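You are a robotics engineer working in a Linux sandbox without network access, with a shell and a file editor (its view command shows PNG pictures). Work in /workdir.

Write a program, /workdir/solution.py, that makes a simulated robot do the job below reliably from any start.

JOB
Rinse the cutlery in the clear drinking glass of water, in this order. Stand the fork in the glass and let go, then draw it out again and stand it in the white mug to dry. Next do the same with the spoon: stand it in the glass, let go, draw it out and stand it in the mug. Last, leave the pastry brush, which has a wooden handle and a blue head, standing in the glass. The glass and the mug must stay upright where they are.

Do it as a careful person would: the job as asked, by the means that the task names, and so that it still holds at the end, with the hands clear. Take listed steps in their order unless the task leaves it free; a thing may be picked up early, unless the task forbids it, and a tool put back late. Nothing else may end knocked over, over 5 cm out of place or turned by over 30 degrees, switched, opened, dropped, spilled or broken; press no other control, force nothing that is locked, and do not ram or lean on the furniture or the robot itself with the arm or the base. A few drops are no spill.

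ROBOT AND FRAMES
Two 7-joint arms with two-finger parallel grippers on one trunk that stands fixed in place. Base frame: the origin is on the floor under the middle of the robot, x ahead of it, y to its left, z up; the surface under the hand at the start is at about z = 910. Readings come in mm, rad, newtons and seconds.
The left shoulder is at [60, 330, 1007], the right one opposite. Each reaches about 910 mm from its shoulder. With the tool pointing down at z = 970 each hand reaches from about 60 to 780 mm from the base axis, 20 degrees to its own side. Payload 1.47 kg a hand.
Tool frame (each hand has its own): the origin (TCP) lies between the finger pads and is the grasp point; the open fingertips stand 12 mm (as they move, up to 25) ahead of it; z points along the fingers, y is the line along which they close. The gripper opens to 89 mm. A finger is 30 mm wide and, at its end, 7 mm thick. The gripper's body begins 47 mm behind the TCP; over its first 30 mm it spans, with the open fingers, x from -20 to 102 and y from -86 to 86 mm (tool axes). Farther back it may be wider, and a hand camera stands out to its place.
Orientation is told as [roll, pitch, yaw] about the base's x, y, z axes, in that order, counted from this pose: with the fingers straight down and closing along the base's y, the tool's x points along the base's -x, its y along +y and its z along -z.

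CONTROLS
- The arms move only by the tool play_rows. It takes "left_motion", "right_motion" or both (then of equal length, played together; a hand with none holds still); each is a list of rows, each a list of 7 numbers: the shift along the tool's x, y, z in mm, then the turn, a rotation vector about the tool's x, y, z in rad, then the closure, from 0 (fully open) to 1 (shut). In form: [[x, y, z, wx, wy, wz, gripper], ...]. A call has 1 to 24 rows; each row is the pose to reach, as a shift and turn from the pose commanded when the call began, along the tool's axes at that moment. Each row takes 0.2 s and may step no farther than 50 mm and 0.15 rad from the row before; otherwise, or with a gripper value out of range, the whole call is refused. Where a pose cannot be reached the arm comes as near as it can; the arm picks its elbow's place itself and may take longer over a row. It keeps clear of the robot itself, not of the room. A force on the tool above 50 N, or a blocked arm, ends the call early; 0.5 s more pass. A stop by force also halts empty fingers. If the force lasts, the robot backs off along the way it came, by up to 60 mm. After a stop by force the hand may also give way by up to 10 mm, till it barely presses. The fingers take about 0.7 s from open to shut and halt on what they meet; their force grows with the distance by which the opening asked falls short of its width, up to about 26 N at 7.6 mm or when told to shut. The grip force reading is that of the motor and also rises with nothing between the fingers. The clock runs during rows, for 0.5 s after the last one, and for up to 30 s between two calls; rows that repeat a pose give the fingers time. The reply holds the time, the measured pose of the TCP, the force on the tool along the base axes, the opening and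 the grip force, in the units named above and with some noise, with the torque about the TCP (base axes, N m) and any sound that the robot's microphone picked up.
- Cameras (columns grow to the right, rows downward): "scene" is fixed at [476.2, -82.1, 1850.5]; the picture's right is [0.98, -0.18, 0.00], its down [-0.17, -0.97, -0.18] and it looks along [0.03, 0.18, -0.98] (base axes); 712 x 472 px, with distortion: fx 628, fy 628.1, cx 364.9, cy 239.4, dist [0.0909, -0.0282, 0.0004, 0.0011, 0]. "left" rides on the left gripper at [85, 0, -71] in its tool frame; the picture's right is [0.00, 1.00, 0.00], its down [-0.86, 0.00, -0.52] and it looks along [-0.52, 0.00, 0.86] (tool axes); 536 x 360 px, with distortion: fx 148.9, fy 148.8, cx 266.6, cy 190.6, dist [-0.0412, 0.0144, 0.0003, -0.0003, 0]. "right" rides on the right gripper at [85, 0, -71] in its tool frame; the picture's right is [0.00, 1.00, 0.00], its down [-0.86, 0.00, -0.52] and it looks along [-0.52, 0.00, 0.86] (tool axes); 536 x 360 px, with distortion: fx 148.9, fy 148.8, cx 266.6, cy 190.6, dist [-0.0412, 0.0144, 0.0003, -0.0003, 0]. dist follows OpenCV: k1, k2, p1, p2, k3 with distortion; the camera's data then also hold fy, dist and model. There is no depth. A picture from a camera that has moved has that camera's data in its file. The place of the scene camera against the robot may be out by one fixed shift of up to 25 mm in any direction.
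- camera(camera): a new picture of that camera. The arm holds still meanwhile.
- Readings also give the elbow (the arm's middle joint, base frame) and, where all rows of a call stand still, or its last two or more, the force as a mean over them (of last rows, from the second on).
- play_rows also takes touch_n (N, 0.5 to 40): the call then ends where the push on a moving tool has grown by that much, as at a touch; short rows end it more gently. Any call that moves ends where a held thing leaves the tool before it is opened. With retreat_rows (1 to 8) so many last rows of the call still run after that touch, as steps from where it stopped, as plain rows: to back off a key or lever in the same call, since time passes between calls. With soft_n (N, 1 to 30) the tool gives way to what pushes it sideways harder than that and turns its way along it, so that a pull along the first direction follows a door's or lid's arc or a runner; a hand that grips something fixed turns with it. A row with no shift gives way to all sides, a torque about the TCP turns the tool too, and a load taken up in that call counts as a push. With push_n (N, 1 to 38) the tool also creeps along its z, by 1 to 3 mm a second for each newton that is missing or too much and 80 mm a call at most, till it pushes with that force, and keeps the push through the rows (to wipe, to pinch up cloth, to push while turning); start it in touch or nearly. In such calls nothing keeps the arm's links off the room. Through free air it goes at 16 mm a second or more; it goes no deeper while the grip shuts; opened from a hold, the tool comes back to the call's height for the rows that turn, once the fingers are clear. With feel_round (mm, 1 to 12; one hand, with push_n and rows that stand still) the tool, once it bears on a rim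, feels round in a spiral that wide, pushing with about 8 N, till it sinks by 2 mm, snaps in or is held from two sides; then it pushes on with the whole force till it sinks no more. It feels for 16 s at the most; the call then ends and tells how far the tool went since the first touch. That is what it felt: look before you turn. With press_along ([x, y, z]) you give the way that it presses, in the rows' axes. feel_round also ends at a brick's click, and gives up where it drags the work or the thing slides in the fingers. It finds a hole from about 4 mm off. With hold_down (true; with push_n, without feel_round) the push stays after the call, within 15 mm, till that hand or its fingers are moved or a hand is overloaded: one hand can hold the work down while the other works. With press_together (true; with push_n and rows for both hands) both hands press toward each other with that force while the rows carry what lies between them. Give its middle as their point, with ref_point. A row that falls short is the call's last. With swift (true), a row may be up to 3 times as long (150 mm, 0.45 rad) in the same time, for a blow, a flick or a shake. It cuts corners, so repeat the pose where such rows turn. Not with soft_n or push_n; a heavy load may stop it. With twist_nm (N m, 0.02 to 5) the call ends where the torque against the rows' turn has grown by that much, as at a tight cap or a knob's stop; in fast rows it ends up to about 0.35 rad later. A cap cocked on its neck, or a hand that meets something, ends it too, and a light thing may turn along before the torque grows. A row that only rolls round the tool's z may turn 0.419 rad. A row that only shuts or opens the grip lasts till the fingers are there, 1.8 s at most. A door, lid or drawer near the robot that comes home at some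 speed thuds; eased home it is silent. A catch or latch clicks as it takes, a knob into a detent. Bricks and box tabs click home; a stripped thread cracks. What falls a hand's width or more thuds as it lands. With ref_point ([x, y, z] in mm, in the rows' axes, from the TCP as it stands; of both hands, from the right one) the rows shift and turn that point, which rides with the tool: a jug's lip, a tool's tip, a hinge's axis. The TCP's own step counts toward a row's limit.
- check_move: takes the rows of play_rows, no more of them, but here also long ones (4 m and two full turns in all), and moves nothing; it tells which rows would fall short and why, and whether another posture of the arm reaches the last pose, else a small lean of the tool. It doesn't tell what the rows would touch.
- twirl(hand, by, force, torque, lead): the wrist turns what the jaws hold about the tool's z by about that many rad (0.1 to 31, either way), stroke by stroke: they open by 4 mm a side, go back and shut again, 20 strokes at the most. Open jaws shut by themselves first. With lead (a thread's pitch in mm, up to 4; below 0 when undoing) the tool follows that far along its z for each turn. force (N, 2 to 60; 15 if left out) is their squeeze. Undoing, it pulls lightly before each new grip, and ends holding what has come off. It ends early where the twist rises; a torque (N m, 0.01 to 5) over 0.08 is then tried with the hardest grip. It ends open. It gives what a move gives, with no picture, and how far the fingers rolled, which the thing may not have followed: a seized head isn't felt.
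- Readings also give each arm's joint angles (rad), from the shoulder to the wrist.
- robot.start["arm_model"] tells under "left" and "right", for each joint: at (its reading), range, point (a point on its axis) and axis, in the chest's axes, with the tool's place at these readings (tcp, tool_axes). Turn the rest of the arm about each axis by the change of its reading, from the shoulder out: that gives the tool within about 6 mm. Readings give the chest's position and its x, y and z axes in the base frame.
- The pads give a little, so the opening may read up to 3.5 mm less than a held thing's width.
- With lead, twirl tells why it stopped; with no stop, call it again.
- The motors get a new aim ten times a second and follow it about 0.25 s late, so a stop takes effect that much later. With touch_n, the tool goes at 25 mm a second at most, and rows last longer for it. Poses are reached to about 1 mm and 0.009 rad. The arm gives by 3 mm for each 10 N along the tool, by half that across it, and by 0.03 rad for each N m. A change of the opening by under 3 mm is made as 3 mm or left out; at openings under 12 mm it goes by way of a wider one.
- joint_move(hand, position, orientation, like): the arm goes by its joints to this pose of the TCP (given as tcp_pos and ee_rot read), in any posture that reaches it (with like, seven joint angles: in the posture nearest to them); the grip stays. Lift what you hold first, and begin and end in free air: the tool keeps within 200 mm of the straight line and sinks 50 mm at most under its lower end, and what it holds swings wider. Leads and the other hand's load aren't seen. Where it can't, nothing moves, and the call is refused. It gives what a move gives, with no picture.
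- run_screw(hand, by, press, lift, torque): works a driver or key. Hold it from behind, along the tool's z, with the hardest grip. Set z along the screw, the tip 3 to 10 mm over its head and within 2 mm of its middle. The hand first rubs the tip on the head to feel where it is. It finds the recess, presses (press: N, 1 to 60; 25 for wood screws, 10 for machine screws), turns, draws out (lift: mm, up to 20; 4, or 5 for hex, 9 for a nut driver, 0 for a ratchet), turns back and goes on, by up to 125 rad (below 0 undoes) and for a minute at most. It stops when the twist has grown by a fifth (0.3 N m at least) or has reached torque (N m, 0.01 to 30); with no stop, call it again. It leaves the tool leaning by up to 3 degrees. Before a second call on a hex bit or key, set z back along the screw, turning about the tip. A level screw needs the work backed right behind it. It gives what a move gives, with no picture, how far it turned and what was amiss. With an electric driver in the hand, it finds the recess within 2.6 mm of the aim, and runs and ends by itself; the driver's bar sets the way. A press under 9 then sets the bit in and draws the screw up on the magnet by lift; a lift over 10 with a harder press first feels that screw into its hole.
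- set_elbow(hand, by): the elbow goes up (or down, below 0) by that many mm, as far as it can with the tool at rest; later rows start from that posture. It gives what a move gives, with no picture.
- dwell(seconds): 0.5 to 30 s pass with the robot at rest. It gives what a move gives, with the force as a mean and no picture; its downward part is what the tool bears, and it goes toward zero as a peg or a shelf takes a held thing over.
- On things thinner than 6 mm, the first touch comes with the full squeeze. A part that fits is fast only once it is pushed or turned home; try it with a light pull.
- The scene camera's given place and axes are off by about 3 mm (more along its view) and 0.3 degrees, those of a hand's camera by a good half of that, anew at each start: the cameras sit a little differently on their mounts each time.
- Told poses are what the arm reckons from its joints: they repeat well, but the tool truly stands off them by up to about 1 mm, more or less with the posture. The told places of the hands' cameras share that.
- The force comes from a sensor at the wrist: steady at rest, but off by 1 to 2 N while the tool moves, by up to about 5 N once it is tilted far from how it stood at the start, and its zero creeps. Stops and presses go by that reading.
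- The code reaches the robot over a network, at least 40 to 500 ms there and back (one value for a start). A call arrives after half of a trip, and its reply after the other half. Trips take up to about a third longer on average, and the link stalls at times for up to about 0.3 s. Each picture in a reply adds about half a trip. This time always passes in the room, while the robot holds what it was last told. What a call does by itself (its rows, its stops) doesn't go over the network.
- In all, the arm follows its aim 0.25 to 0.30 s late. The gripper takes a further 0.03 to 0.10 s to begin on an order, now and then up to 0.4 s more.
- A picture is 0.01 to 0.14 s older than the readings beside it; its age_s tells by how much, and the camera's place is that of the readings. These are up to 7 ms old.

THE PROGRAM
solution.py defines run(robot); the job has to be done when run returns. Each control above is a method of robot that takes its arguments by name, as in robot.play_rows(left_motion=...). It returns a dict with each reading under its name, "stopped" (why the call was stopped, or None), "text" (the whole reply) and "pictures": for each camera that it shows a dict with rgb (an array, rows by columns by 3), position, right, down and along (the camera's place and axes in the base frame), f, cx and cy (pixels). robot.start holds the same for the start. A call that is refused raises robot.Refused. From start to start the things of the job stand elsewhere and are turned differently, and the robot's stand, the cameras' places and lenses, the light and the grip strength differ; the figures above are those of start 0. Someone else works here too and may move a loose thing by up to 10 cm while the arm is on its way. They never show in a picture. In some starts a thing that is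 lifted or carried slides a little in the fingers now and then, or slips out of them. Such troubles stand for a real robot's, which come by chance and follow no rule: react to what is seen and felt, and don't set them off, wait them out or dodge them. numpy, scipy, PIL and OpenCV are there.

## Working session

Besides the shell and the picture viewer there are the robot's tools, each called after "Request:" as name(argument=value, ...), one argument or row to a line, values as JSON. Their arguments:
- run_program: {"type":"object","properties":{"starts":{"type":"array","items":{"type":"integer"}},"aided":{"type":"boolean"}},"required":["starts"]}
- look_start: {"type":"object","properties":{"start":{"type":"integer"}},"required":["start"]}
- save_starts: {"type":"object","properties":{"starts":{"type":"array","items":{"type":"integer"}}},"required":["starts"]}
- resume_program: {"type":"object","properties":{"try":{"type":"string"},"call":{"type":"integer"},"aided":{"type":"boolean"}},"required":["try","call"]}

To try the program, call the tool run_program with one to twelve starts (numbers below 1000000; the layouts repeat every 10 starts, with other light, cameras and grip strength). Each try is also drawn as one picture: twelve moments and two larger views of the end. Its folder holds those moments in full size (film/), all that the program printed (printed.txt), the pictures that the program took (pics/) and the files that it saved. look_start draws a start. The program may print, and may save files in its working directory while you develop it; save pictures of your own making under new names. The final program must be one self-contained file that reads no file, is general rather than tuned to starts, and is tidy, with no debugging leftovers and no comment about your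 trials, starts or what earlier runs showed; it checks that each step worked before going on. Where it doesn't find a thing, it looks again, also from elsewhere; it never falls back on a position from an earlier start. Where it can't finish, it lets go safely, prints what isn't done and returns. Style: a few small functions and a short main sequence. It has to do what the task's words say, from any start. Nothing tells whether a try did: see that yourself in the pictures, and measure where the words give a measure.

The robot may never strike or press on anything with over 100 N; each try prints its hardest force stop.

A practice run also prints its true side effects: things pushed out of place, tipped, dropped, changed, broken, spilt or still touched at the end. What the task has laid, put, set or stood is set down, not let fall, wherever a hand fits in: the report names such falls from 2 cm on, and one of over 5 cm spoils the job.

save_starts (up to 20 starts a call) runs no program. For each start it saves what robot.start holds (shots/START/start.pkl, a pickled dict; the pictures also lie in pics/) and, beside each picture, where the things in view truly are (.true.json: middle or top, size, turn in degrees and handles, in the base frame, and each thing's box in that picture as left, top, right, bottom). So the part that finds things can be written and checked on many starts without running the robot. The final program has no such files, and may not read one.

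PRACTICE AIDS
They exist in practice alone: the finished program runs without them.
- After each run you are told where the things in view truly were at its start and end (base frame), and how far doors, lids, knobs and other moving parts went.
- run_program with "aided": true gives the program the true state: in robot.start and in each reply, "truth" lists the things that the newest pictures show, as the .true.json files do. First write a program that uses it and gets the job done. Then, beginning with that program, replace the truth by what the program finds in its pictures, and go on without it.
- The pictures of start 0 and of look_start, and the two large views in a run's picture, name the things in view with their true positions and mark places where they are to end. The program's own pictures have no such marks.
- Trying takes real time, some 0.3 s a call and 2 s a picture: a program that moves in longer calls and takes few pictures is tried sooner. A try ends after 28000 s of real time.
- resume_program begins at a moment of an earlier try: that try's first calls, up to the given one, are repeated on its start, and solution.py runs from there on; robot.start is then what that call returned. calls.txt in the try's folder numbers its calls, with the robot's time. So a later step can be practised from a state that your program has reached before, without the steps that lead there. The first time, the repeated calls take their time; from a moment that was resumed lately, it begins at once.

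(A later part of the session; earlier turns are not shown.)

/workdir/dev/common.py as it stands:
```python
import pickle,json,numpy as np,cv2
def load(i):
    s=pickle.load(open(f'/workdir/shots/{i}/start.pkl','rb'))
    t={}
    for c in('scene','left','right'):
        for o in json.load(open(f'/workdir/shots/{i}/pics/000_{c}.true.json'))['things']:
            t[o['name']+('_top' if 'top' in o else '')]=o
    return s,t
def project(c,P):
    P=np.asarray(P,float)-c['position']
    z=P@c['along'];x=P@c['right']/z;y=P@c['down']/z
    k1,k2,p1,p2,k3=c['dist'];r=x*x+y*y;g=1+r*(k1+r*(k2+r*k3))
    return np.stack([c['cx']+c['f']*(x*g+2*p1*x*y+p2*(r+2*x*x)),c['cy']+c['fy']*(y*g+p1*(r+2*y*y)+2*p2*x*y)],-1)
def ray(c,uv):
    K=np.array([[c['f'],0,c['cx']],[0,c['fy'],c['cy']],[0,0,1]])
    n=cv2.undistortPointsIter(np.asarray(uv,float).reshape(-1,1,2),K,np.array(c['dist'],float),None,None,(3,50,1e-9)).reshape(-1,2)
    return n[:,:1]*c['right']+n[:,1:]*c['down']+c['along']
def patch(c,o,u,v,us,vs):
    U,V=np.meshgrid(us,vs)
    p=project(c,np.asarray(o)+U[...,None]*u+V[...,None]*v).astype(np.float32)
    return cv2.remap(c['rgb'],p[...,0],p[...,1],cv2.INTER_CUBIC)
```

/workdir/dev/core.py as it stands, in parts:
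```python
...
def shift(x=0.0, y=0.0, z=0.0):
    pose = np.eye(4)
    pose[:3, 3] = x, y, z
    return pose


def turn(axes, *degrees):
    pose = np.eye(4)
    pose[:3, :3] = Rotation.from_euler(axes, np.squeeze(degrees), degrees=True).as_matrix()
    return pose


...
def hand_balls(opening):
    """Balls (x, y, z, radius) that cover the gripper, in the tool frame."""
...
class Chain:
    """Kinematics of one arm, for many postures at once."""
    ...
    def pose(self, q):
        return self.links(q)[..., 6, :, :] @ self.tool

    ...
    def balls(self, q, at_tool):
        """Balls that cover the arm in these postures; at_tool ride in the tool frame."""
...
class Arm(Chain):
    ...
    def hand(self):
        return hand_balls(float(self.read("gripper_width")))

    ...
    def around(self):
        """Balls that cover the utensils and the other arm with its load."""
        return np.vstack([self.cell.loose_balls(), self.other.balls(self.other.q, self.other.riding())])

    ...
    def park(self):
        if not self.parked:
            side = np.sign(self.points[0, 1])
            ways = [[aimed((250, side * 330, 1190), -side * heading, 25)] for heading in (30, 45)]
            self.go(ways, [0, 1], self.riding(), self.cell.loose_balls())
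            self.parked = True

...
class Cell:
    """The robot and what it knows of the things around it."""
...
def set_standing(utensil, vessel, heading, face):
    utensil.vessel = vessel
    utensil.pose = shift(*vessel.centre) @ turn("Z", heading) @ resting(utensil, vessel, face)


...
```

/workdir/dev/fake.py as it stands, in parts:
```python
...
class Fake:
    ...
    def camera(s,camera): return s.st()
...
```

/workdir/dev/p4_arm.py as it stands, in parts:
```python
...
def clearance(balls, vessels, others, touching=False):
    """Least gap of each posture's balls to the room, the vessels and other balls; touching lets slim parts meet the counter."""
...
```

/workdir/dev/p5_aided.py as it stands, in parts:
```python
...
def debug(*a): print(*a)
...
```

View /tmp/s.png

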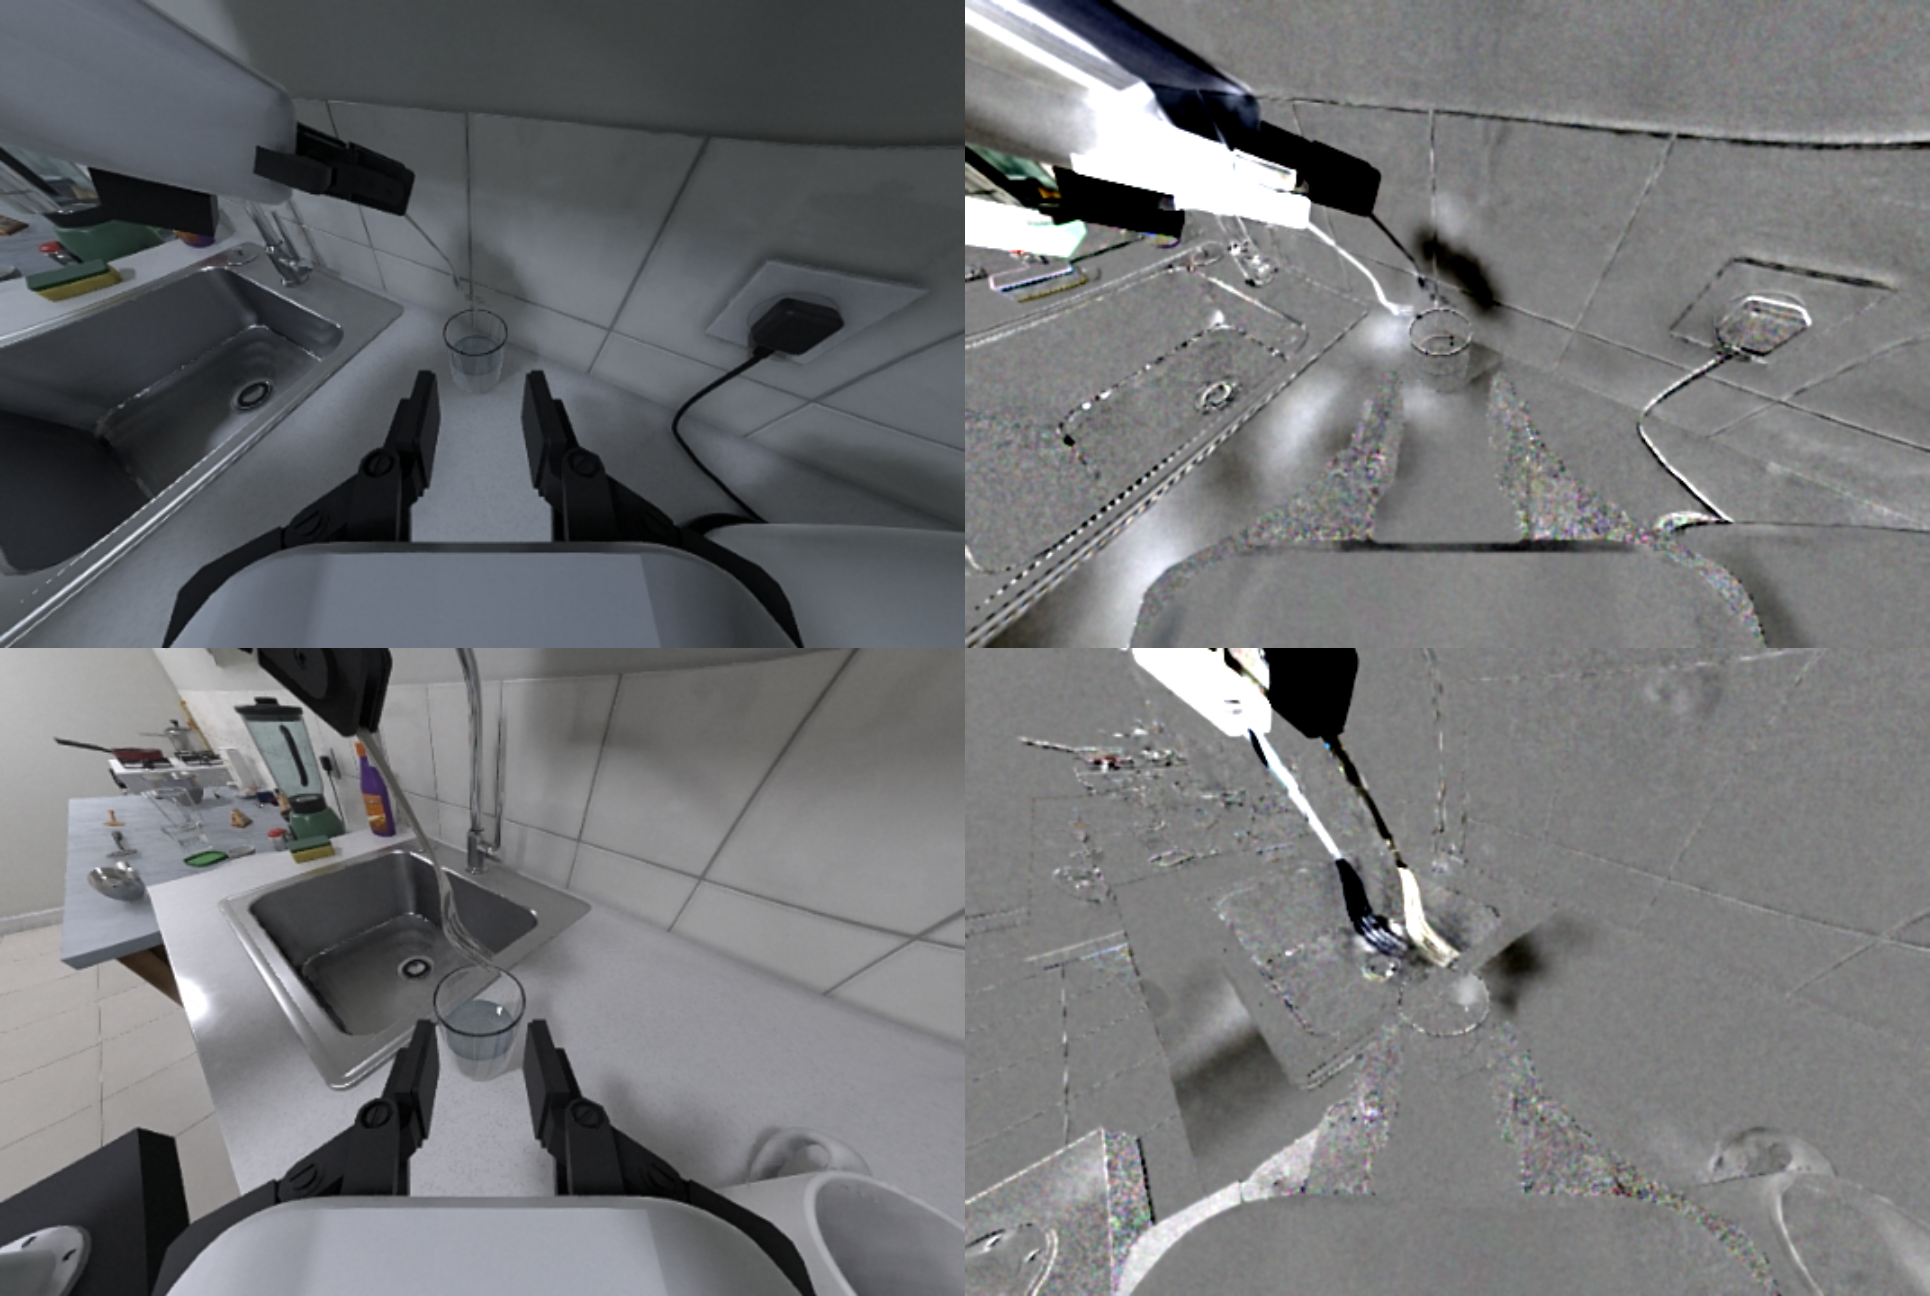

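```bash
cd /workdir/dev; python v1.py '010_start4*' standing 12,17,32,34,35,18,21,25,28,29
```

```text
(no output)
```

View /tmp/s.png

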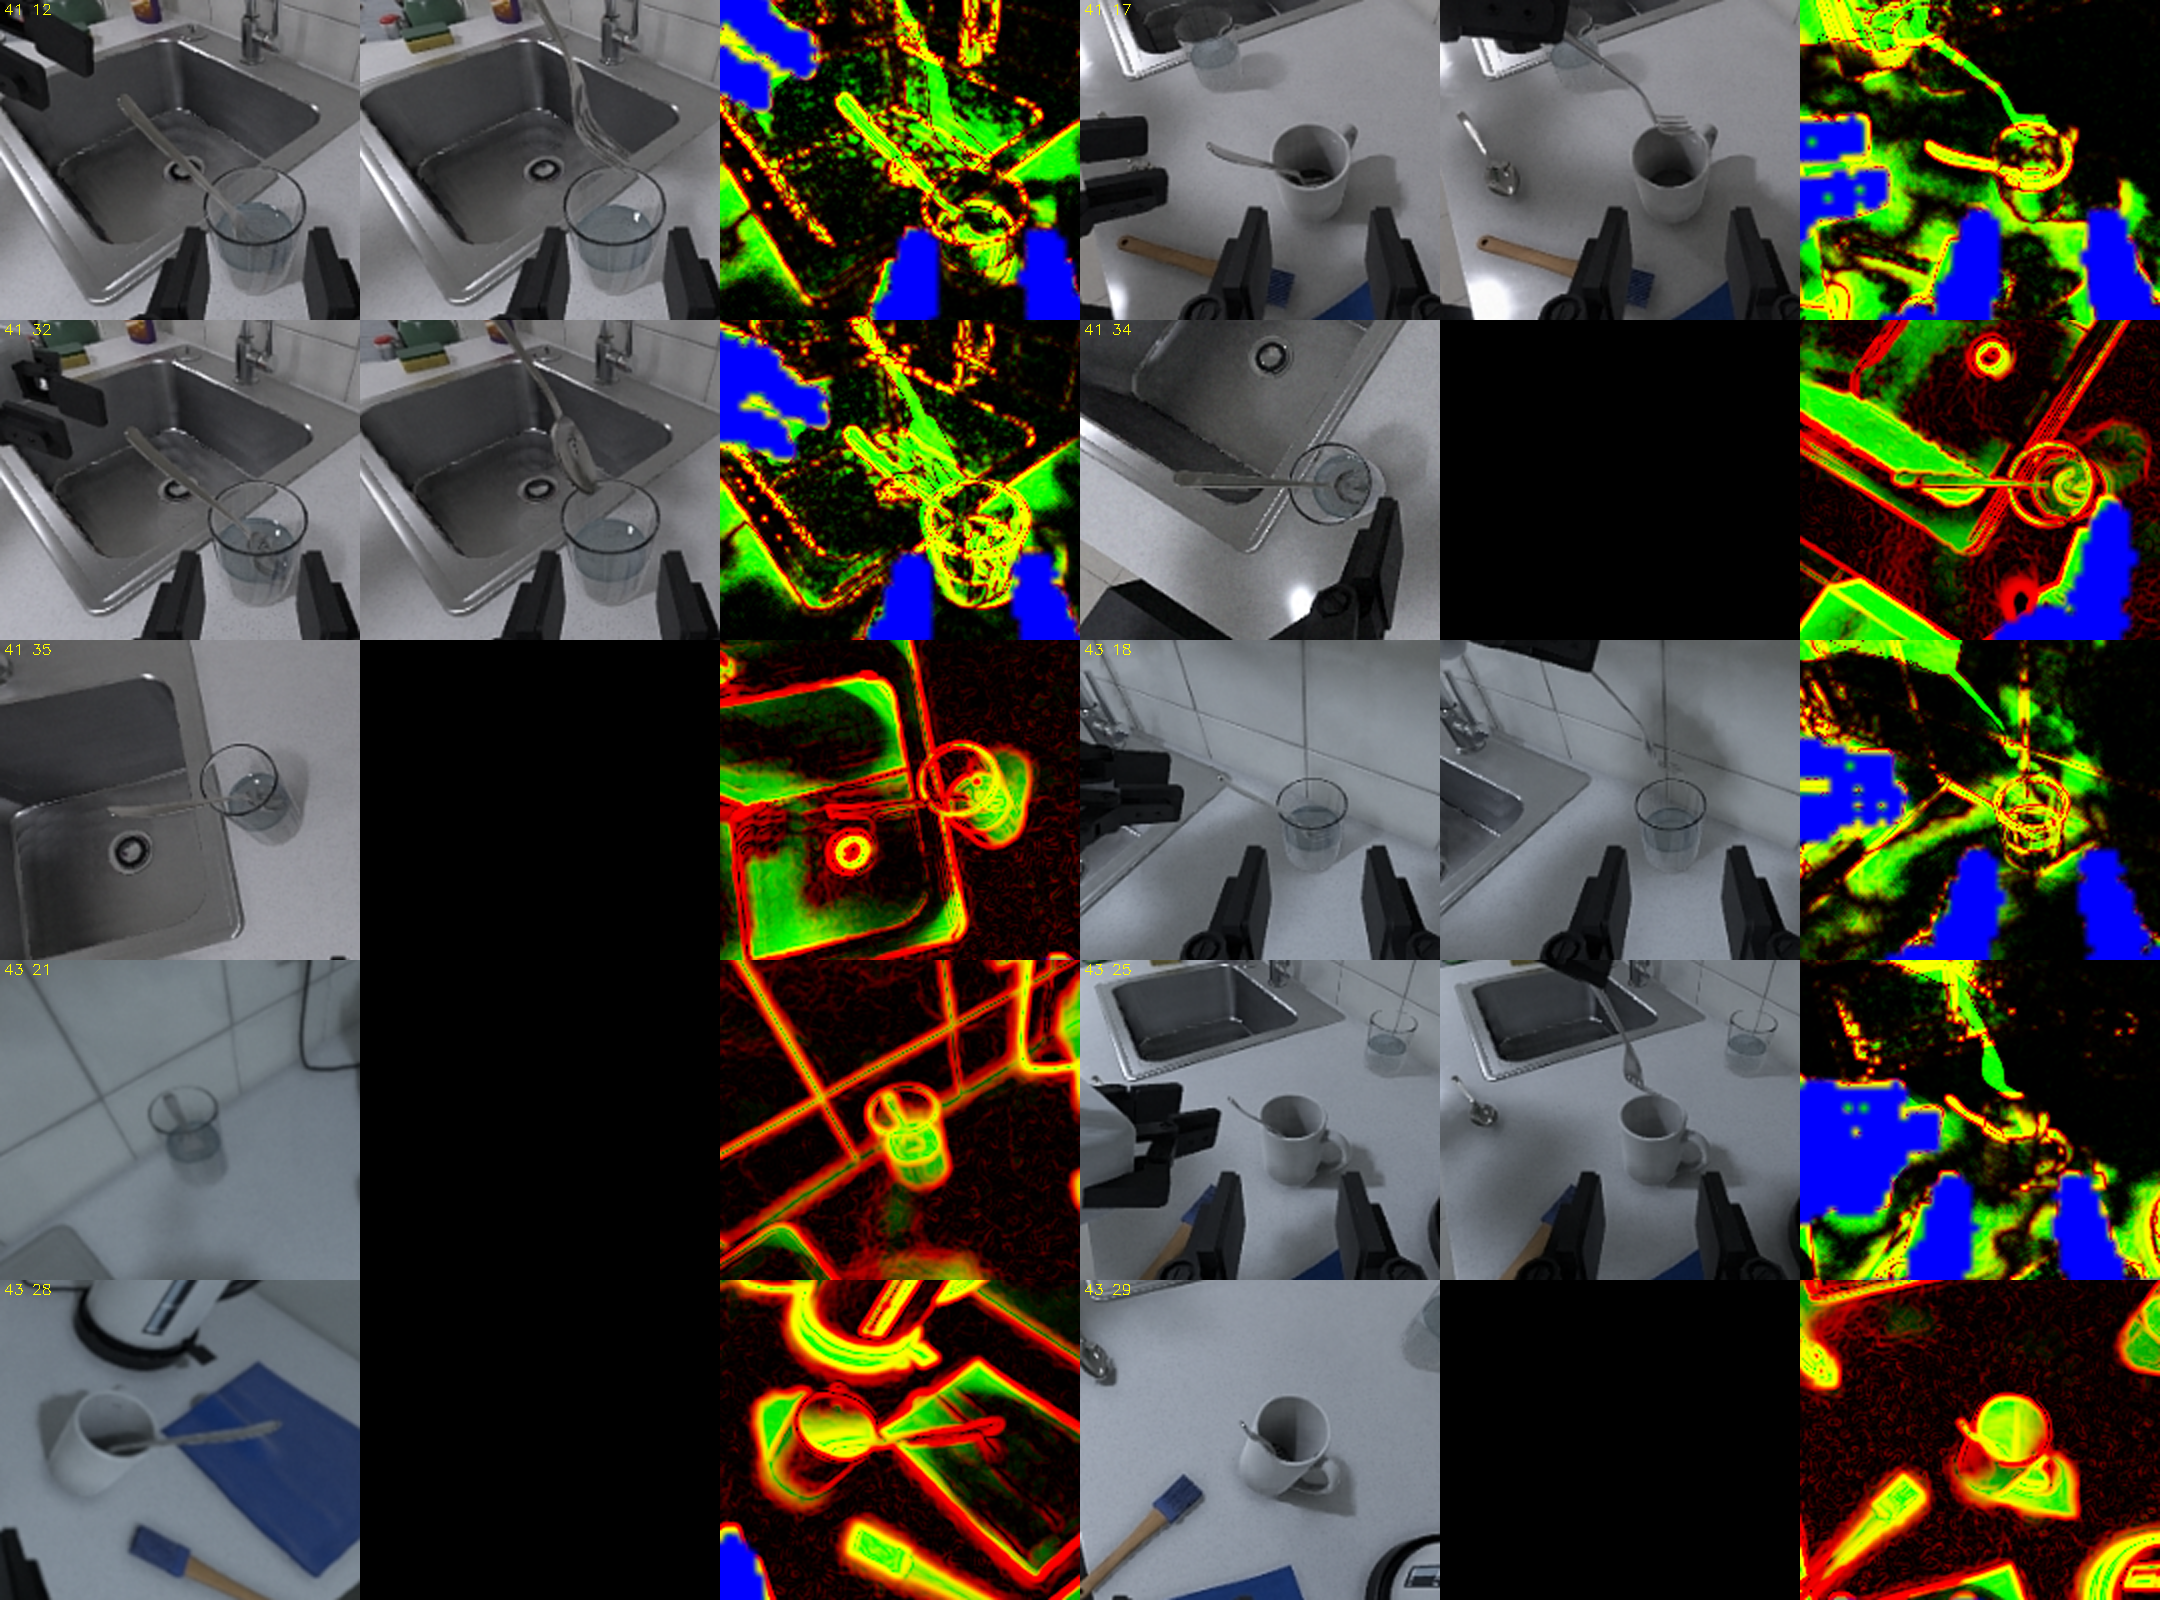

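```bash
cd /workdir/runs/010_start41; sed -n 205,228p calls.txt | cut -c1-330; cat printed.txt | head -20 | cut -c1-250; ls film | head -20
```

```text
205 334.8 s play_rows
206 336.5 s play_rows
207 338.2 s play_rows
208 338.4 s camera
209 338.7 s camera
210 340.5 s joint_move
211 341.9 s joint_move
212 343.3 s joint_move
213 344.9 s joint_move
214 346.2 s joint_move
215 347.5 s joint_move
216 348.8 s joint_move
217 350.1 s joint_move
218 351.3 s joint_move
219 352.6 s joint_move
220 353.9 s joint_move
221 357.8 s joint_move
222 359.3 s joint_move
223 360.7 s joint_move
224 362.2 s joint_move
225 363.6 s joint_move
226 365.1 s joint_move
227 366.7 s joint_move
228 368.0 s joint_move
the right hand missed the spoon
the spoon does not show well in the right hand
the spoon does not show well in the right hand
the spoon does not show in the glass
stopped (right hand): the arm was blocked (forearm on something outside); the commanded pose is now the measured one
the spoon is not where it was
the spoon is not to be seen
the spoon is not to be seen
the spoon is not to be seen
the spoon is not to be seen
the spoon is not to be seen
the spoon is not to be seen; not done: spoon into glass, spoon into mug, pastry brush into glass
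00_0s.png
01_18s.png
02_63s.png
03_99s.png
04_144s.png
05_229s.png
06_317s.png
07_461s.png
08_539s.png
09_606s.png
10_745s.png
11_802s.png
```

```bash
cd /workdir/dev; cat core.py > ../solution.py; cat >> ../solution.py <<'E'


def run(robot):
    s = robot.start
    print({k: s[k] for k in s if k.startswith('right') or k in ('stopped',)})
    for c in ('scene', 'left', 'right'):
        robot.camera(camera=c)
E
```

```text
(no output)
```

Request:
resume_program(
  try="010_start41",
  call=221,
  aided=true,
)

```text
start 41: the program ran to its end; ended at 358 s after 3 calls; force stops 0; side effects: none; picture: runs/011_start41/film.png
truly, at the start (base frame, mm): fork middle [483.0, 56.0, 921.0], turned -94.0 degrees; tumbler top [558.0, 123.0, 922.0], turned -97.0 degrees; mug top [579.0, -134.0, 917.0], turned 18.0 degrees; spoon middle [390.0, 50.0, 919.0], turned -78.0 degrees; pastry brush middle [430.0, -150.0, 916.0], turned -45.0 degrees; tumbler middle [558.0, 123.0, 956.0], turned -97.0 degrees; mug middle [596.0, -129.0, 957.0], turned 18.0 degrees; dish cloth middle [475.0, -368.0, 914.0], its own corners [[355.0, -263.0, 916.0], [370.0, -488.0, 913.0], [596.0, -469.0, 913.0], [580.0, -255.0, 913.0]], 99% lying open; kettle switch middle [633.0, -354.0, 948.0], turned to 0.0 degrees (shut 0.0, open 14.0); kettle lid middle [743.0, -358.0, 1125.0], turned to -0.0 degrees (shut 0.0, open 82.0)
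truly, at the end (base frame, mm): fork middle [553.0, -135.0, 998.0], turned 0.0 degrees; tumbler top [561.0, 118.0, 922.0], turned -98.0 degrees; mug top [579.0, -134.0, 917.0], turned 18.0 degrees; spoon middle [545.0, 145.0, 994.0], turned -60.0 degrees; pastry brush middle [430.0, -150.0, 916.0], turned -45.0 degrees; dish cloth middle [475.0, -368.0, 914.0], its own corners [[355.0, -263.0, 916.0], [370.0, -488.0, 913.0], [596.0, -469.0, 913.0], [580.0, -255.0, 913.0]], 99% lying open; kettle lid middle [743.0, -358.0, 1125.0], turned to -0.0 degrees (shut 0.0, open 82.0); kettle switch middle [633.0, -354.0, 948.0], turned to 0.0 degrees (shut 0.0, open 14.0); mug middle [596.0, -129.0, 957.0], turned 18.0 degrees; kettle middle [728.0, -382.0, 1024.0], turned -120.0 degrees
truly, parts that move: kettle switch turns from 0 (shut) to 14 (open) degrees: 0 at the start, 0 to 0 on the way, 0 at the end; kettle lid turns from 0 (shut) to 82 (open) degrees: -0 at the start, -0 to -0 on the way, -0 at the end; top sink unit drawer slides from 0 (shut) to 475 (open) mm: 0 at the start, 0 to 0 on the way, 0 at the end; tap spout turns from 0 (shut) to 60 (open) degrees: 0 at the start, 0 to 0 on the way, 0 at the end; tap lever turns from 0 (shut) to 40 (open) degrees: 0 at the start, 0 to 0 on the way, 0 at the end; second sink unit drawer slides from 0 (shut) to 475 (open) mm: 0 at the start, 0 to 0 on the way, 0 at the end
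{'stopped': 'stopped (right hand): the arm was blocked; the commanded pose is now the measured one', 'right_tcp_pos': [381.0, -319.4, 1262.5], 'right_ee_rot': [-1.569, 1.295, 1.733], 'right_force': [-0.1, -0.6, -0.4], 'right_ft_torque': [0.07, -0.07, 0.06], 'right_gripper_width': 39.5, 'right_grip_force': 0.1, 'right_joint angles': [0.618, -1.187, -0.007, 2.641, 1.799, -0.469, -1.559], 'right_elbow': [-144.8, -476.1, 1165.0]}
```

```bash
cd /workdir/dev; cat > v4.py <<'E'
from data import *
s=pickle.load(open('/workdir/shots/1/start.pkl','rb'))
c=Chain(s['arm_model']['right'],s['chest position'])
q=np.array([0.618, -1.187, -0.007, 2.641, 1.799, -0.469, -1.559])
b=c.balls(q,hand_balls(40)); print(b[:11].round(0)); print(c.pose(q)[:3,3])
for i in range(11): print(i, clearance(b[i:i+1],[],np.array([[0,0,0,1.]])))
print(c.low,c.high)
E
python v4.py; ls ../runs/011_start41 ../runs/011_start41/*/
```

```text
[[  60. -330. 1007.   80.]
 [ -40. -401. 1056.   65.]
 [ -77. -489. 1089.   65.]
 [ -90. -554. 1165.   62.]
 [-137. -489. 1165.   65.]
 [ -97. -443. 1250.   65.]
 [ -48. -512. 1250.   55.]
 [ -20. -384. 1247.   58.]
 [  50. -319. 1204.   50.]
 [ 123. -269. 1220.   55.]
 [ 126. -286. 1282.   56.]]
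[ 380.97 -319.09 1262.53]
0 107.89999389648438
1 52.058502197265625
2 -36.000091552734375
3 -98.02825927734375
4 -35.70343017578125
5 10.200836181640625
6 -49.206787109375
7 75.96759033203125
8 149.0234375
9 134.9442901611328
10 150.52357482910156
[-3.05 -2.02 -3.05 -0.05 -3.05 -1.66 -3.05] [3.05 2.06 3.05 3.16 3.05 3.11 3.05]
../runs/011_start41:
calls.txt
film
film.png
pics
printed.txt
solution.py

../runs/011_start41/film/:
00_0s.png
01_22s.png
02_45s.png
03_69s.png
04_93s.png
05_113s.png
06_144s.png
07_170s.png
08_217s.png
09_269s.png
10_317s.png
11_358s.png

../runs/011_start41/pics/:
261_scene.json
261_scene.png
262_left.json
262_left.png
263_right.json
263_right.png
```

View /workdir/runs/011_start41/film.png

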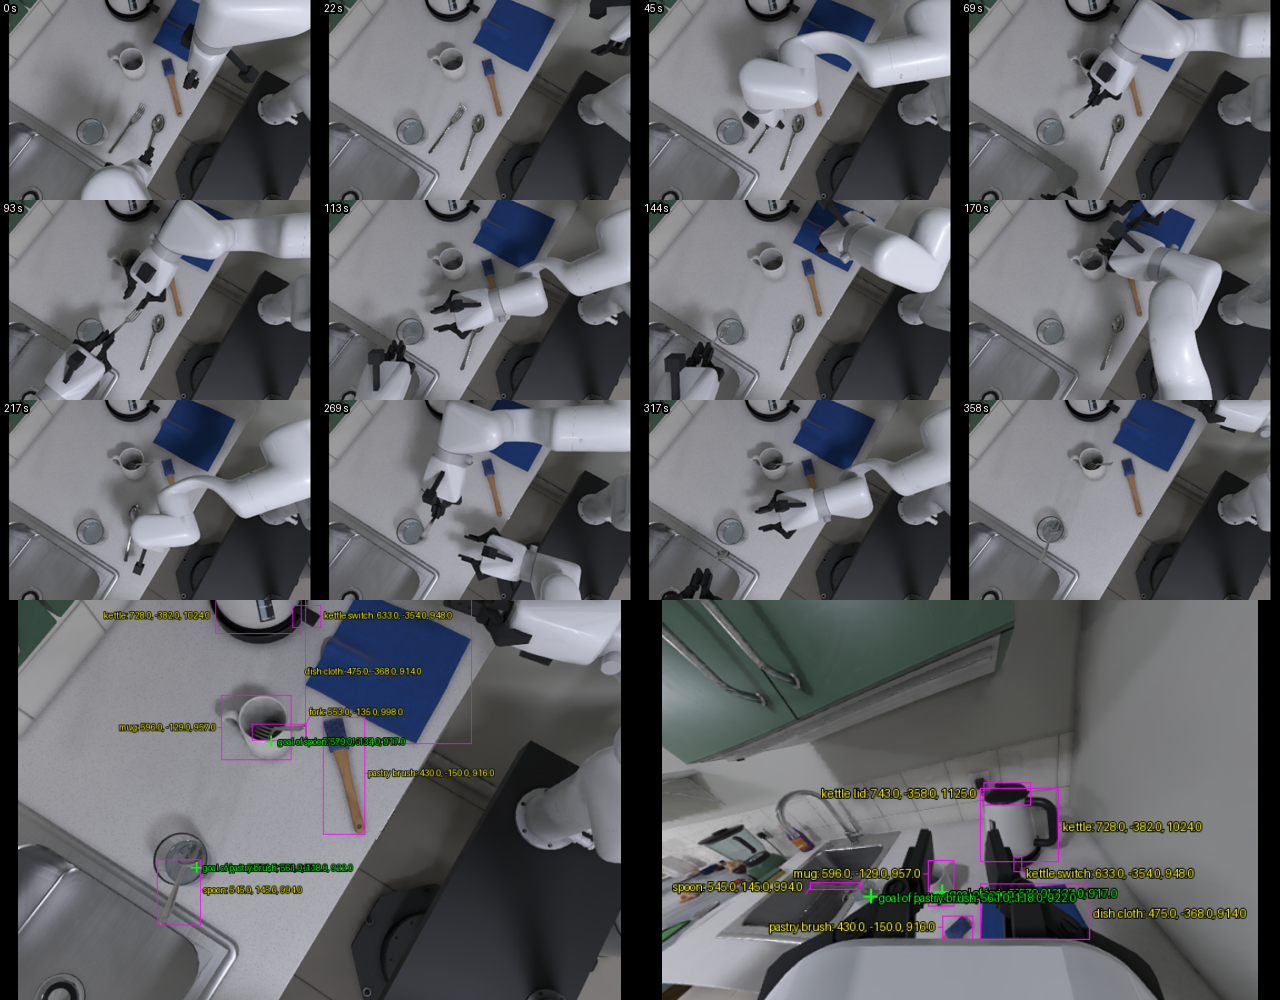

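```bash
cd /workdir/dev; cat core.py > ../solution.py; cat >> ../solution.py <<'E'


def run(robot):
    np.set_printoptions(precision=2, suppress=True)
    s0 = pickle.load(open('/workdir/shots/1/start.pkl', 'rb'))
    cell = Cell.__new__(Cell)
    st = dict(robot.start); st['arm_model'] = s0['arm_model']; st['chest position'] = s0['chest position']
    class R: pass
    r = R(); r.start = st; r.Refused = robot.Refused; r.joint_move = robot.joint_move
    cell = Cell(r)
    cell.glass.pose = shift(562, 119, 910); cell.mug.pose = shift(579, -134, 910)
    set_standing(cell.fork, cell.mug, 0, 0); set_standing(cell.spoon, cell.glass, -60, 0)
    cell.brush.pose = shift(430, -150, 910) @ turn('Z', -45)
    sw = Arm.swing
    def swing(s, q):
        try: return sw(s, q)
        finally: print(q, (s.q - q).round(2))
    Arm.swing = swing
    print(cell.right.q)
    cell.right.park()
import pickle
E
```

```text
(no output)
```

Request:
resume_program(
  try="010_start41",
  call=212,
)

```text
start 41: the program ran to its end; ended at 357 s after 10 calls; force stops 0; side effects: none; picture: runs/012_start41/film.png
truly, at the start (base frame, mm): fork middle [483.0, 56.0, 921.0], turned -94.0 degrees; tumbler top [558.0, 123.0, 922.0], turned -97.0 degrees; mug top [579.0, -134.0, 917.0], turned 18.0 degrees; spoon middle [390.0, 50.0, 919.0], turned -78.0 degrees; pastry brush middle [430.0, -150.0, 916.0], turned -45.0 degrees; tumbler middle [558.0, 123.0, 956.0], turned -97.0 degrees; mug middle [596.0, -129.0, 957.0], turned 18.0 degrees; dish cloth middle [475.0, -368.0, 914.0], its own corners [[355.0, -263.0, 916.0], [370.0, -488.0, 913.0], [596.0, -469.0, 913.0], [580.0, -255.0, 913.0]], 99% lying open; kettle switch middle [633.0, -354.0, 948.0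], turned to 0.0 degrees (shut 0.0, open 14.0); kettle lid middle [743.0, -358.0, 1125.0], turned to -0.0 degrees (shut 0.0, open 82.0)
truly, at the end (base frame, mm): fork middle [553.0, -135.0, 998.0], turned 0.0 degrees; tumbler top [561.0, 118.0, 922.0], turned -98.0 degrees; mug top [579.0, -134.0, 917.0], turned 18.0 degrees; spoon middle [545.0, 145.0, 994.0], turned -60.0 degrees; pastry brush middle [430.0, -150.0, 916.0], turned -45.0 degrees; dish cloth middle [475.0, -368.0, 914.0], its own corners [[355.0, -263.0, 916.0], [370.0, -488.0, 913.0], [596.0, -469.0, 913.0], [580.0, -255.0, 913.0]], 99% lying open
truly, parts that move: kettle switch turns from 0 (shut) to 14 (open) degrees: 0 at the start, 0 to 0 on the way, 0 at the end; kettle lid turns from 0 (shut) to 82 (open) degrees: -0 at the start, -0 to -0 on the way, -0 at the end; top sink unit drawer slides from 0 (shut) to 475 (open) mm: 0 at the start, 0 to 0 on the way, 0 at the end; tap spout turns from 0 (shut) to 60 (open) degrees: 0 at the start, 0 to 0 on the way, 0 at the end; tap lever turns from 0 (shut) to 40 (open) degrees: 0 at the start, 0 to 0 on the way, 0 at the end; second sink unit drawer slides from 0 (shut) to 475 (open) mm: 0 at the start, 0 to 0 on the way, 0 at the end
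[ 1.24 -0.09 -0.56  2.58 -0.13 -0.63  0.02]
[ 0.94 -0.14 -0.22  2.66  0.06 -0.62 -0.06] [ 0.04  0.   -0.04  0.   -0.01 -0.01  0.01]
[ 0.63 -0.19  0.12  2.73  0.25 -0.61 -0.14] [-0.03 -0.    0.01  0.   -0.03  0.    0.02]
[ 0.33 -0.23  0.46  2.81  0.44 -0.6  -0.22] [ 0.   -0.   -0.01  0.   -0.01  0.    0.01]
[ 0.02 -0.28  0.8   2.88  0.63 -0.59 -0.3 ] [-0.01 -0.    0.    0.01 -0.03 -0.01  0.02]
[ 0.04 -0.54  0.75  2.82  0.52 -0.15 -0.17] [-0.   -0.    0.    0.    0.01 -0.   -0.  ]
[ 0.05 -0.79  0.7   2.76  0.42  0.28 -0.05] [ 0.01  0.   -0.01  0.   -0.02 -0.    0.01]
[ 0.06 -1.05  0.65  2.7   0.31  0.72  0.08] [-0.   -0.01  0.    0.    0.01 -0.   -0.01]
[-0.09 -1.08  0.43  2.55  0.32  1.05 -0.23] [ 0.03  0.01 -0.02  0.01 -0.02 -0.01  0.02]
[-0.25 -1.1   0.2   2.41  0.32  1.39 -0.54] [ 0.03  0.01 -0.02  0.   -0.02 -0.01  0.02]
[-0.41 -1.12 -0.03  2.27  0.33  1.72 -0.85] [ 0.04 -0.   -0.01  0.   -0.02 -0.01  0.03]
```

```bash
cd /workdir/dev; cat core.py > ../solution.py; cat >> ../solution.py <<'E'


def run(robot):
    np.set_printoptions(precision=2, suppress=True)
    cell = Cell(robot); cell.right.park(); a = cell.left; a.park()
    rng = np.random.default_rng(1); out = []
    base = np.array([-0.2, -1.0, 0.0, 2.55, 0.3, 0.0, -0.2])
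    for q in np.linspace(a.q, base + [0, 0, 0, 0, 0, .4, 0], 5)[1:]: a.swing(q)
    for k in range(120):
        q = base + rng.uniform(-1, 1, 7) * [.3, .2, .4, .25, .6, .45, .5]
        if k % 2: q[5] *= 0.2
        if clearance(a.balls(q, a.hand()), [], a.around()) < 30: continue
        try: ok = a.swing(q)
        except Trouble as t: ok = str(t)
        d = a.q - q
        out.append(f'{ok} {q} {d} {np.abs(d).max():.2f}')
    open('debug.txt', 'w').write('\n'.join(out))
E
```

```text
(no output)
```

Request:
run_program(
  starts=[41],
  aided=true,
)

```text
start 41: the program ran to its end; ended at 253 s after 137 calls; force stops 0; side effects: none; picture: runs/013_start41/film.png
truly, at the start (base frame, mm): fork middle [483.0, 56.0, 921.0], turned -94.0 degrees; tumbler top [558.0, 123.0, 922.0], turned -97.0 degrees; mug top [579.0, -134.0, 917.0], turned 18.0 degrees; spoon middle [390.0, 50.0, 919.0], turned -78.0 degrees; pastry brush middle [430.0, -150.0, 916.0], turned -45.0 degrees; tumbler middle [558.0, 123.0, 956.0], turned -97.0 degrees; mug middle [596.0, -129.0, 957.0], turned 18.0 degrees; dish cloth middle [475.0, -368.0, 914.0], its own corners [[355.0, -263.0, 916.0], [370.0, -488.0, 913.0], [596.0, -469.0, 913.0], [580.0, -255.0, 913.0]], 99% lying open; kettle switch middle [633.0, -354.0, 948.0], turned to 0.0 degrees (shut 0.0, open 14.0); kettle lid middle [743.0, -358.0, 1125.0], turned to -0.0 degrees (shut 0.0, open 82.0)
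truly, at the end (base frame, mm): fork middle [483.0, 56.0, 921.0], turned -94.0 degrees; tumbler top [558.0, 123.0, 922.0], turned -97.0 degrees; mug top [579.0, -134.0, 917.0], turned 18.0 degrees; spoon middle [390.0, 50.0, 919.0], turned -78.0 degrees; pastry brush middle [430.0, -150.0, 916.0], turned -45.0 degrees; dish cloth middle [475.0, -368.0, 914.0], its own corners [[355.0, -263.0, 916.0], [370.0, -488.0, 913.0], [596.0, -469.0, 913.0], [580.0, -255.0, 913.0]], 99% lying open; tumbler middle [558.0, 123.0, 956.0], turned -97.0 degrees
truly, parts that move: kettle switch turns from 0 (shut) to 14 (open) degrees: 0 at the start, 0 to 0 on the way, 0 at the end; kettle lid turns from 0 (shut) to 82 (open) degrees: -0 at the start, -0 to -0 on the way, -0 at the end; tap spout turns from 0 (shut) to 60 (open) degrees: 0 at the start, 0 to 0 on the way, 0 at the end; left wall cupboard door turns from 0 (shut) to 108 (open) degrees: 0 at the start, 0 to 0 on the way, 0 at the end; tap lever turns from 0 (shut) to 40 (open) degrees: 0 at the start, 0 to 0 on the way, 0 at the end
```

```bash
cd /workdir/runs/013_start41; wc -l debug.txt; awk '$NF>0.08' debug.txt; grep -l "SWING FAILED" ../*/debug.txt ../*/printed.txt
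```

```text
119 debug.txt
True [-0.25 -0.98 -0.38  2.68  0.35 -0.03  0.09] [ 0.01 -0.01 -0.03  0.01 -0.11 -0.    0.09] 0.11
True [-0.32 -1.02 -0.29  2.5  -0.06 -0.21  0.05] [ 0.01 -0.    0.01  0.    0.09 -0.   -0.08] 0.09
False [ 0.05 -1.18  0.02  2.53 -0.23  0.03  0.15] [-1.18  0.17  0.04 -0.37 -1.28 -1.11  1.7 ] 1.70
False [-0.   -1.17  0.26  2.38  0.15 -0.16 -0.01] [ 0.86  0.37  0.05 -0.33  1.22 -0.71 -1.64] 1.64
True [-0.37 -0.84 -0.39  2.45  0.9  -0.21  0.15] [-0.02 -0.01 -0.03  0.04 -0.26 -0.    0.24] 0.26
True [-0.41 -0.91 -0.18  2.37 -0.24 -0.29 -0.51] [ 0.01 -0.    0.01  0.01  0.09 -0.   -0.08] 0.09
True [-0.11 -0.98  0.3   2.4  -0.18 -0.1  -0.56] [ 0.    0.   -0.02 -0.01 -0.1   0.01  0.09] 0.10
True [ 0.04 -1.16 -0.1   2.53  0.77 -0.07 -0.44] [-0.07  0.02  0.06 -0.07  0.4   0.06 -0.34] 0.40
True [-0.2  -1.16  0.01  2.7   0.9  -0.   -0.4 ] [ 0.02 -0.01 -0.02  0.01 -0.09 -0.01  0.07] 0.09
False [ 0.02 -1.14  0.29  2.52  0.03 -0.03  0.29] [ 0.18  0.05 -0.2  -0.09 -1.02  0.09  0.82] 1.02
False [ 0.07 -1.17 -0.15  2.66 -0.26 -0.42 -0.66] [-0.2   0.05 -0.05 -0.06 -0.49 -0.08  0.51] 0.51
True [-0.34 -0.84  0.32  2.31 -0.29 -0.16  0.23] [ 0.01  0.    0.05  0.01  0.29  0.   -0.26] 0.29
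True [-0.03 -1.05  0.29  2.45  0.12 -0.06  0.26] [-0.01 -0.    0.02 -0.    0.09  0.   -0.08] 0.09
True [-0.02 -1.02 -0.19  2.78  0.18 -0.26 -0.28] [-0.03  0.   -0.02  0.   -0.14  0.    0.12] 0.14
True [-0.07 -0.89 -0.31  2.77  0.51 -0.08  0.14] [ 0.   -0.01 -0.03  0.01 -0.13 -0.    0.1 ] 0.13
False [ 0.08 -1.2  -0.05  2.44 -0.17  0.21 -0.36] [-1.19  0.32  0.05 -0.44 -1.49 -1.34  1.9 ] 1.90
False [-0.48 -1.15  0.24  2.6  -0.04  0.04 -0.57] [ 0.65  0.04 -0.36 -0.14 -1.38  0.44  0.98] 1.38
```

```bash
cd /workdir/dev; cat > v5.py <<'E'
from data import *
import re
s=pickle.load(open('/workdir/shots/1/start.pkl','rb'))
c=Chain(s['arm_model']['left'],s['chest position'])
R=[]
for l in open('/workdir/runs/013_start41/debug.txt'):
    a=re.findall(r'\[([^\]]*)\]',l); q=np.array(a[0].split(),float); d=np.array(a[1].split(),float)
    b=c.balls(q,hand_balls(89)[:0]); b2=c.balls(q+d,hand_balls(89)[:0])
    R.append((q[1],np.abs(d).max(),q,b[4,:3].round(0),b2[4,:3].round(0),c.pose(q)[:3,3].round(0)))
for r in sorted(R,key=lambda r:r[0])[:32]: print('%.2f'%r[1],*r[2:])
E
python v5.py
```

```text
0.05 [ 0.09 -1.2  -0.11  2.33  0.47 -0.41 -0.63] [-192.  373. 1160.] [-192.  371. 1160.] [ 204.  459. 1586.]
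1.90 [ 0.08 -1.2  -0.05  2.44 -0.17  0.21 -0.36] [-192.  368. 1162.] [ -39.  164. 1234.] [ 341.  329. 1451.]
0.02 [-0.2  -1.19 -0.01  2.79  0.04  0.04 -0.26] [-191.  295. 1165.] [-191.  294. 1165.] [ 395.  405. 1291.]
0.02 [ 0.06 -1.19 -0.31  2.48 -0.19  0.09 -0.44] [-193.  375. 1158.] [-193.  375. 1158.] [ 343.  462. 1434.]
1.70 [ 0.05 -1.18  0.02  2.53 -0.23  0.03  0.15] [-190.  356. 1168.] [ -45.  136. 1208.] [ 353.  289. 1437.]
0.07 [ 0.   -1.18 -0.09  2.58  0.44 -0.22 -0.3 ] [-192.  350. 1166.] [-192.  350. 1166.] [ 332.  431. 1448.]
0.06 [-0.2  -1.18 -0.32  2.56  0.73 -0.06 -0.7 ] [-195.  310. 1160.] [-195.  310. 1160.] [ 290.  594. 1380.]
1.64 [-0.   -1.17  0.26  2.38  0.15 -0.16 -0.01] [-189.  331. 1172.] [ -54.  459. 1250.] [ 274.  196. 1537.]
0.07 [-0.46 -1.17 -0.33  2.72  0.32 -0.33 -0.18] [-180.  246. 1163.] [-180.  248. 1163.] [ 223.  635. 1365.]
0.51 [ 0.07 -1.17 -0.15  2.66 -0.26 -0.42 -0.66] [-188.  370. 1167.] [-184.  323. 1178.] [ 328.  345. 1455.]
0.00 [ 0.05 -1.17 -0.28  2.79  0.8  -0.06  0.27] [-190.  371. 1164.] [-190.  371. 1164.] [ 396.  482. 1251.]
0.02 [-0.22 -1.16  0.11  2.61 -0.26  0.28  0.09] [-183.  285. 1174.] [-183.  282. 1174.] [ 400.  357. 1324.]
0.01 [-0.48 -1.16 -0.23  2.8   0.57  0.07 -0.65] [-174.  238. 1168.] [-176.  240. 1165.] [ 314.  592. 1242.]
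0.40 [ 0.04 -1.16 -0.1   2.53  0.77 -0.07 -0.44] [-187.  360. 1171.] [-185.  340. 1177.] [ 356.  433. 1422.]
0.09 [-0.2  -1.16  0.01  2.7   0.9  -0.   -0.4 ] [-186.  295. 1172.] [-188.  301. 1170.] [ 380.  451. 1316.]
0.01 [-0.05 -1.15  0.25  2.72 -0.09  0.11 -0.5 ] [-185.  319. 1177.] [-185.  319. 1177.] [ 409.  241. 1288.]
0.02 [-0.06 -1.15 -0.14  2.77  0.86  0.44 -0.66] [-188.  337. 1172.] [-188.  334. 1173.] [ 412.  368. 1200.]
1.38 [-0.48 -1.15  0.24  2.6  -0.04  0.04 -0.57] [-159.  219. 1177.] [-173.  391. 1183.] [ 396.  373. 1375.]
1.02 [ 0.02 -1.14  0.29  2.52  0.03 -0.03  0.29] [-183.  334. 1179.] [-168.  387. 1190.] [ 349.  176. 1427.]
0.01 [-0.43 -1.12 -0.17  2.46  0.08  0.07  0.27] [-170.  250. 1179.] [-170.  250. 1179.] [ 295.  542. 1443.]
0.00 [-0.09 -1.12 -0.12  2.57  0.21 -0.07  0.27] [-183.  329. 1180.] [-183.  329. 1180.] [ 367.  438. 1414.]
0.03 [-0.07 -1.12  0.11  2.71  0.82 -0.3   0.12] [-180.  322. 1183.] [-180.  320. 1183.] [ 377.  409. 1356.]
0.04 [ 0.01 -1.11 -0.27  2.76 -0.11  0.23 -0.39] [-182.  361. 1179.] [-182.  355. 1180.] [ 422.  422. 1220.]
0.01 [ 0.06 -1.11  0.18  2.54  0.64 -0.13 -0.16] [-178.  350. 1186.] [-178.  347. 1186.] [ 369.  282. 1430.]
0.07 [-0.01 -1.11  0.24  2.62  0.66 -0.09 -0.25] [-178.  330. 1186.] [-178.  327. 1186.] [ 392.  278. 1375.]
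0.05 [-0.14 -1.1   0.27  2.55  0.31  0.23 -0.55] [-174.  297. 1189.] [-175.  303. 1189.] [ 413.  260. 1339.]
0.04 [-0.28 -1.1  -0.31  2.52  0.67 -0.05  0.15] [-180.  293. 1181.] [-180.  293. 1180.] [ 291.  613. 1383.]
0.01 [-0.03 -1.1  -0.16  2.78  0.13 -0.04  0.02] [-179.  346. 1184.] [-179.  346. 1184.] [ 417.  417. 1278.]
0.01 [-0.45 -1.09  0.06  2.7   0.02 -0.04  0.12] [-157.  238. 1190.] [-157.  238. 1190.] [ 392.  462. 1329.]
0.01 [ 0.04 -1.09  0.39  2.5   0.3  -0.29  0.12] [-175.  333. 1191.] [-177.  330. 1188.] [ 321.  146. 1467.]
0.03 [-0.34 -1.08 -0.32  2.67  0.48  0.02 -0.67] [-174.  280. 1185.] [-175.  283. 1185.] [ 327.  606. 1292.]
0.03 [-0.49 -1.08  0.22  2.31 -0.1  -0.03 -0.17] [-147.  223. 1193.] [-146.  221. 1193.] [ 353.  330. 1525.]
```

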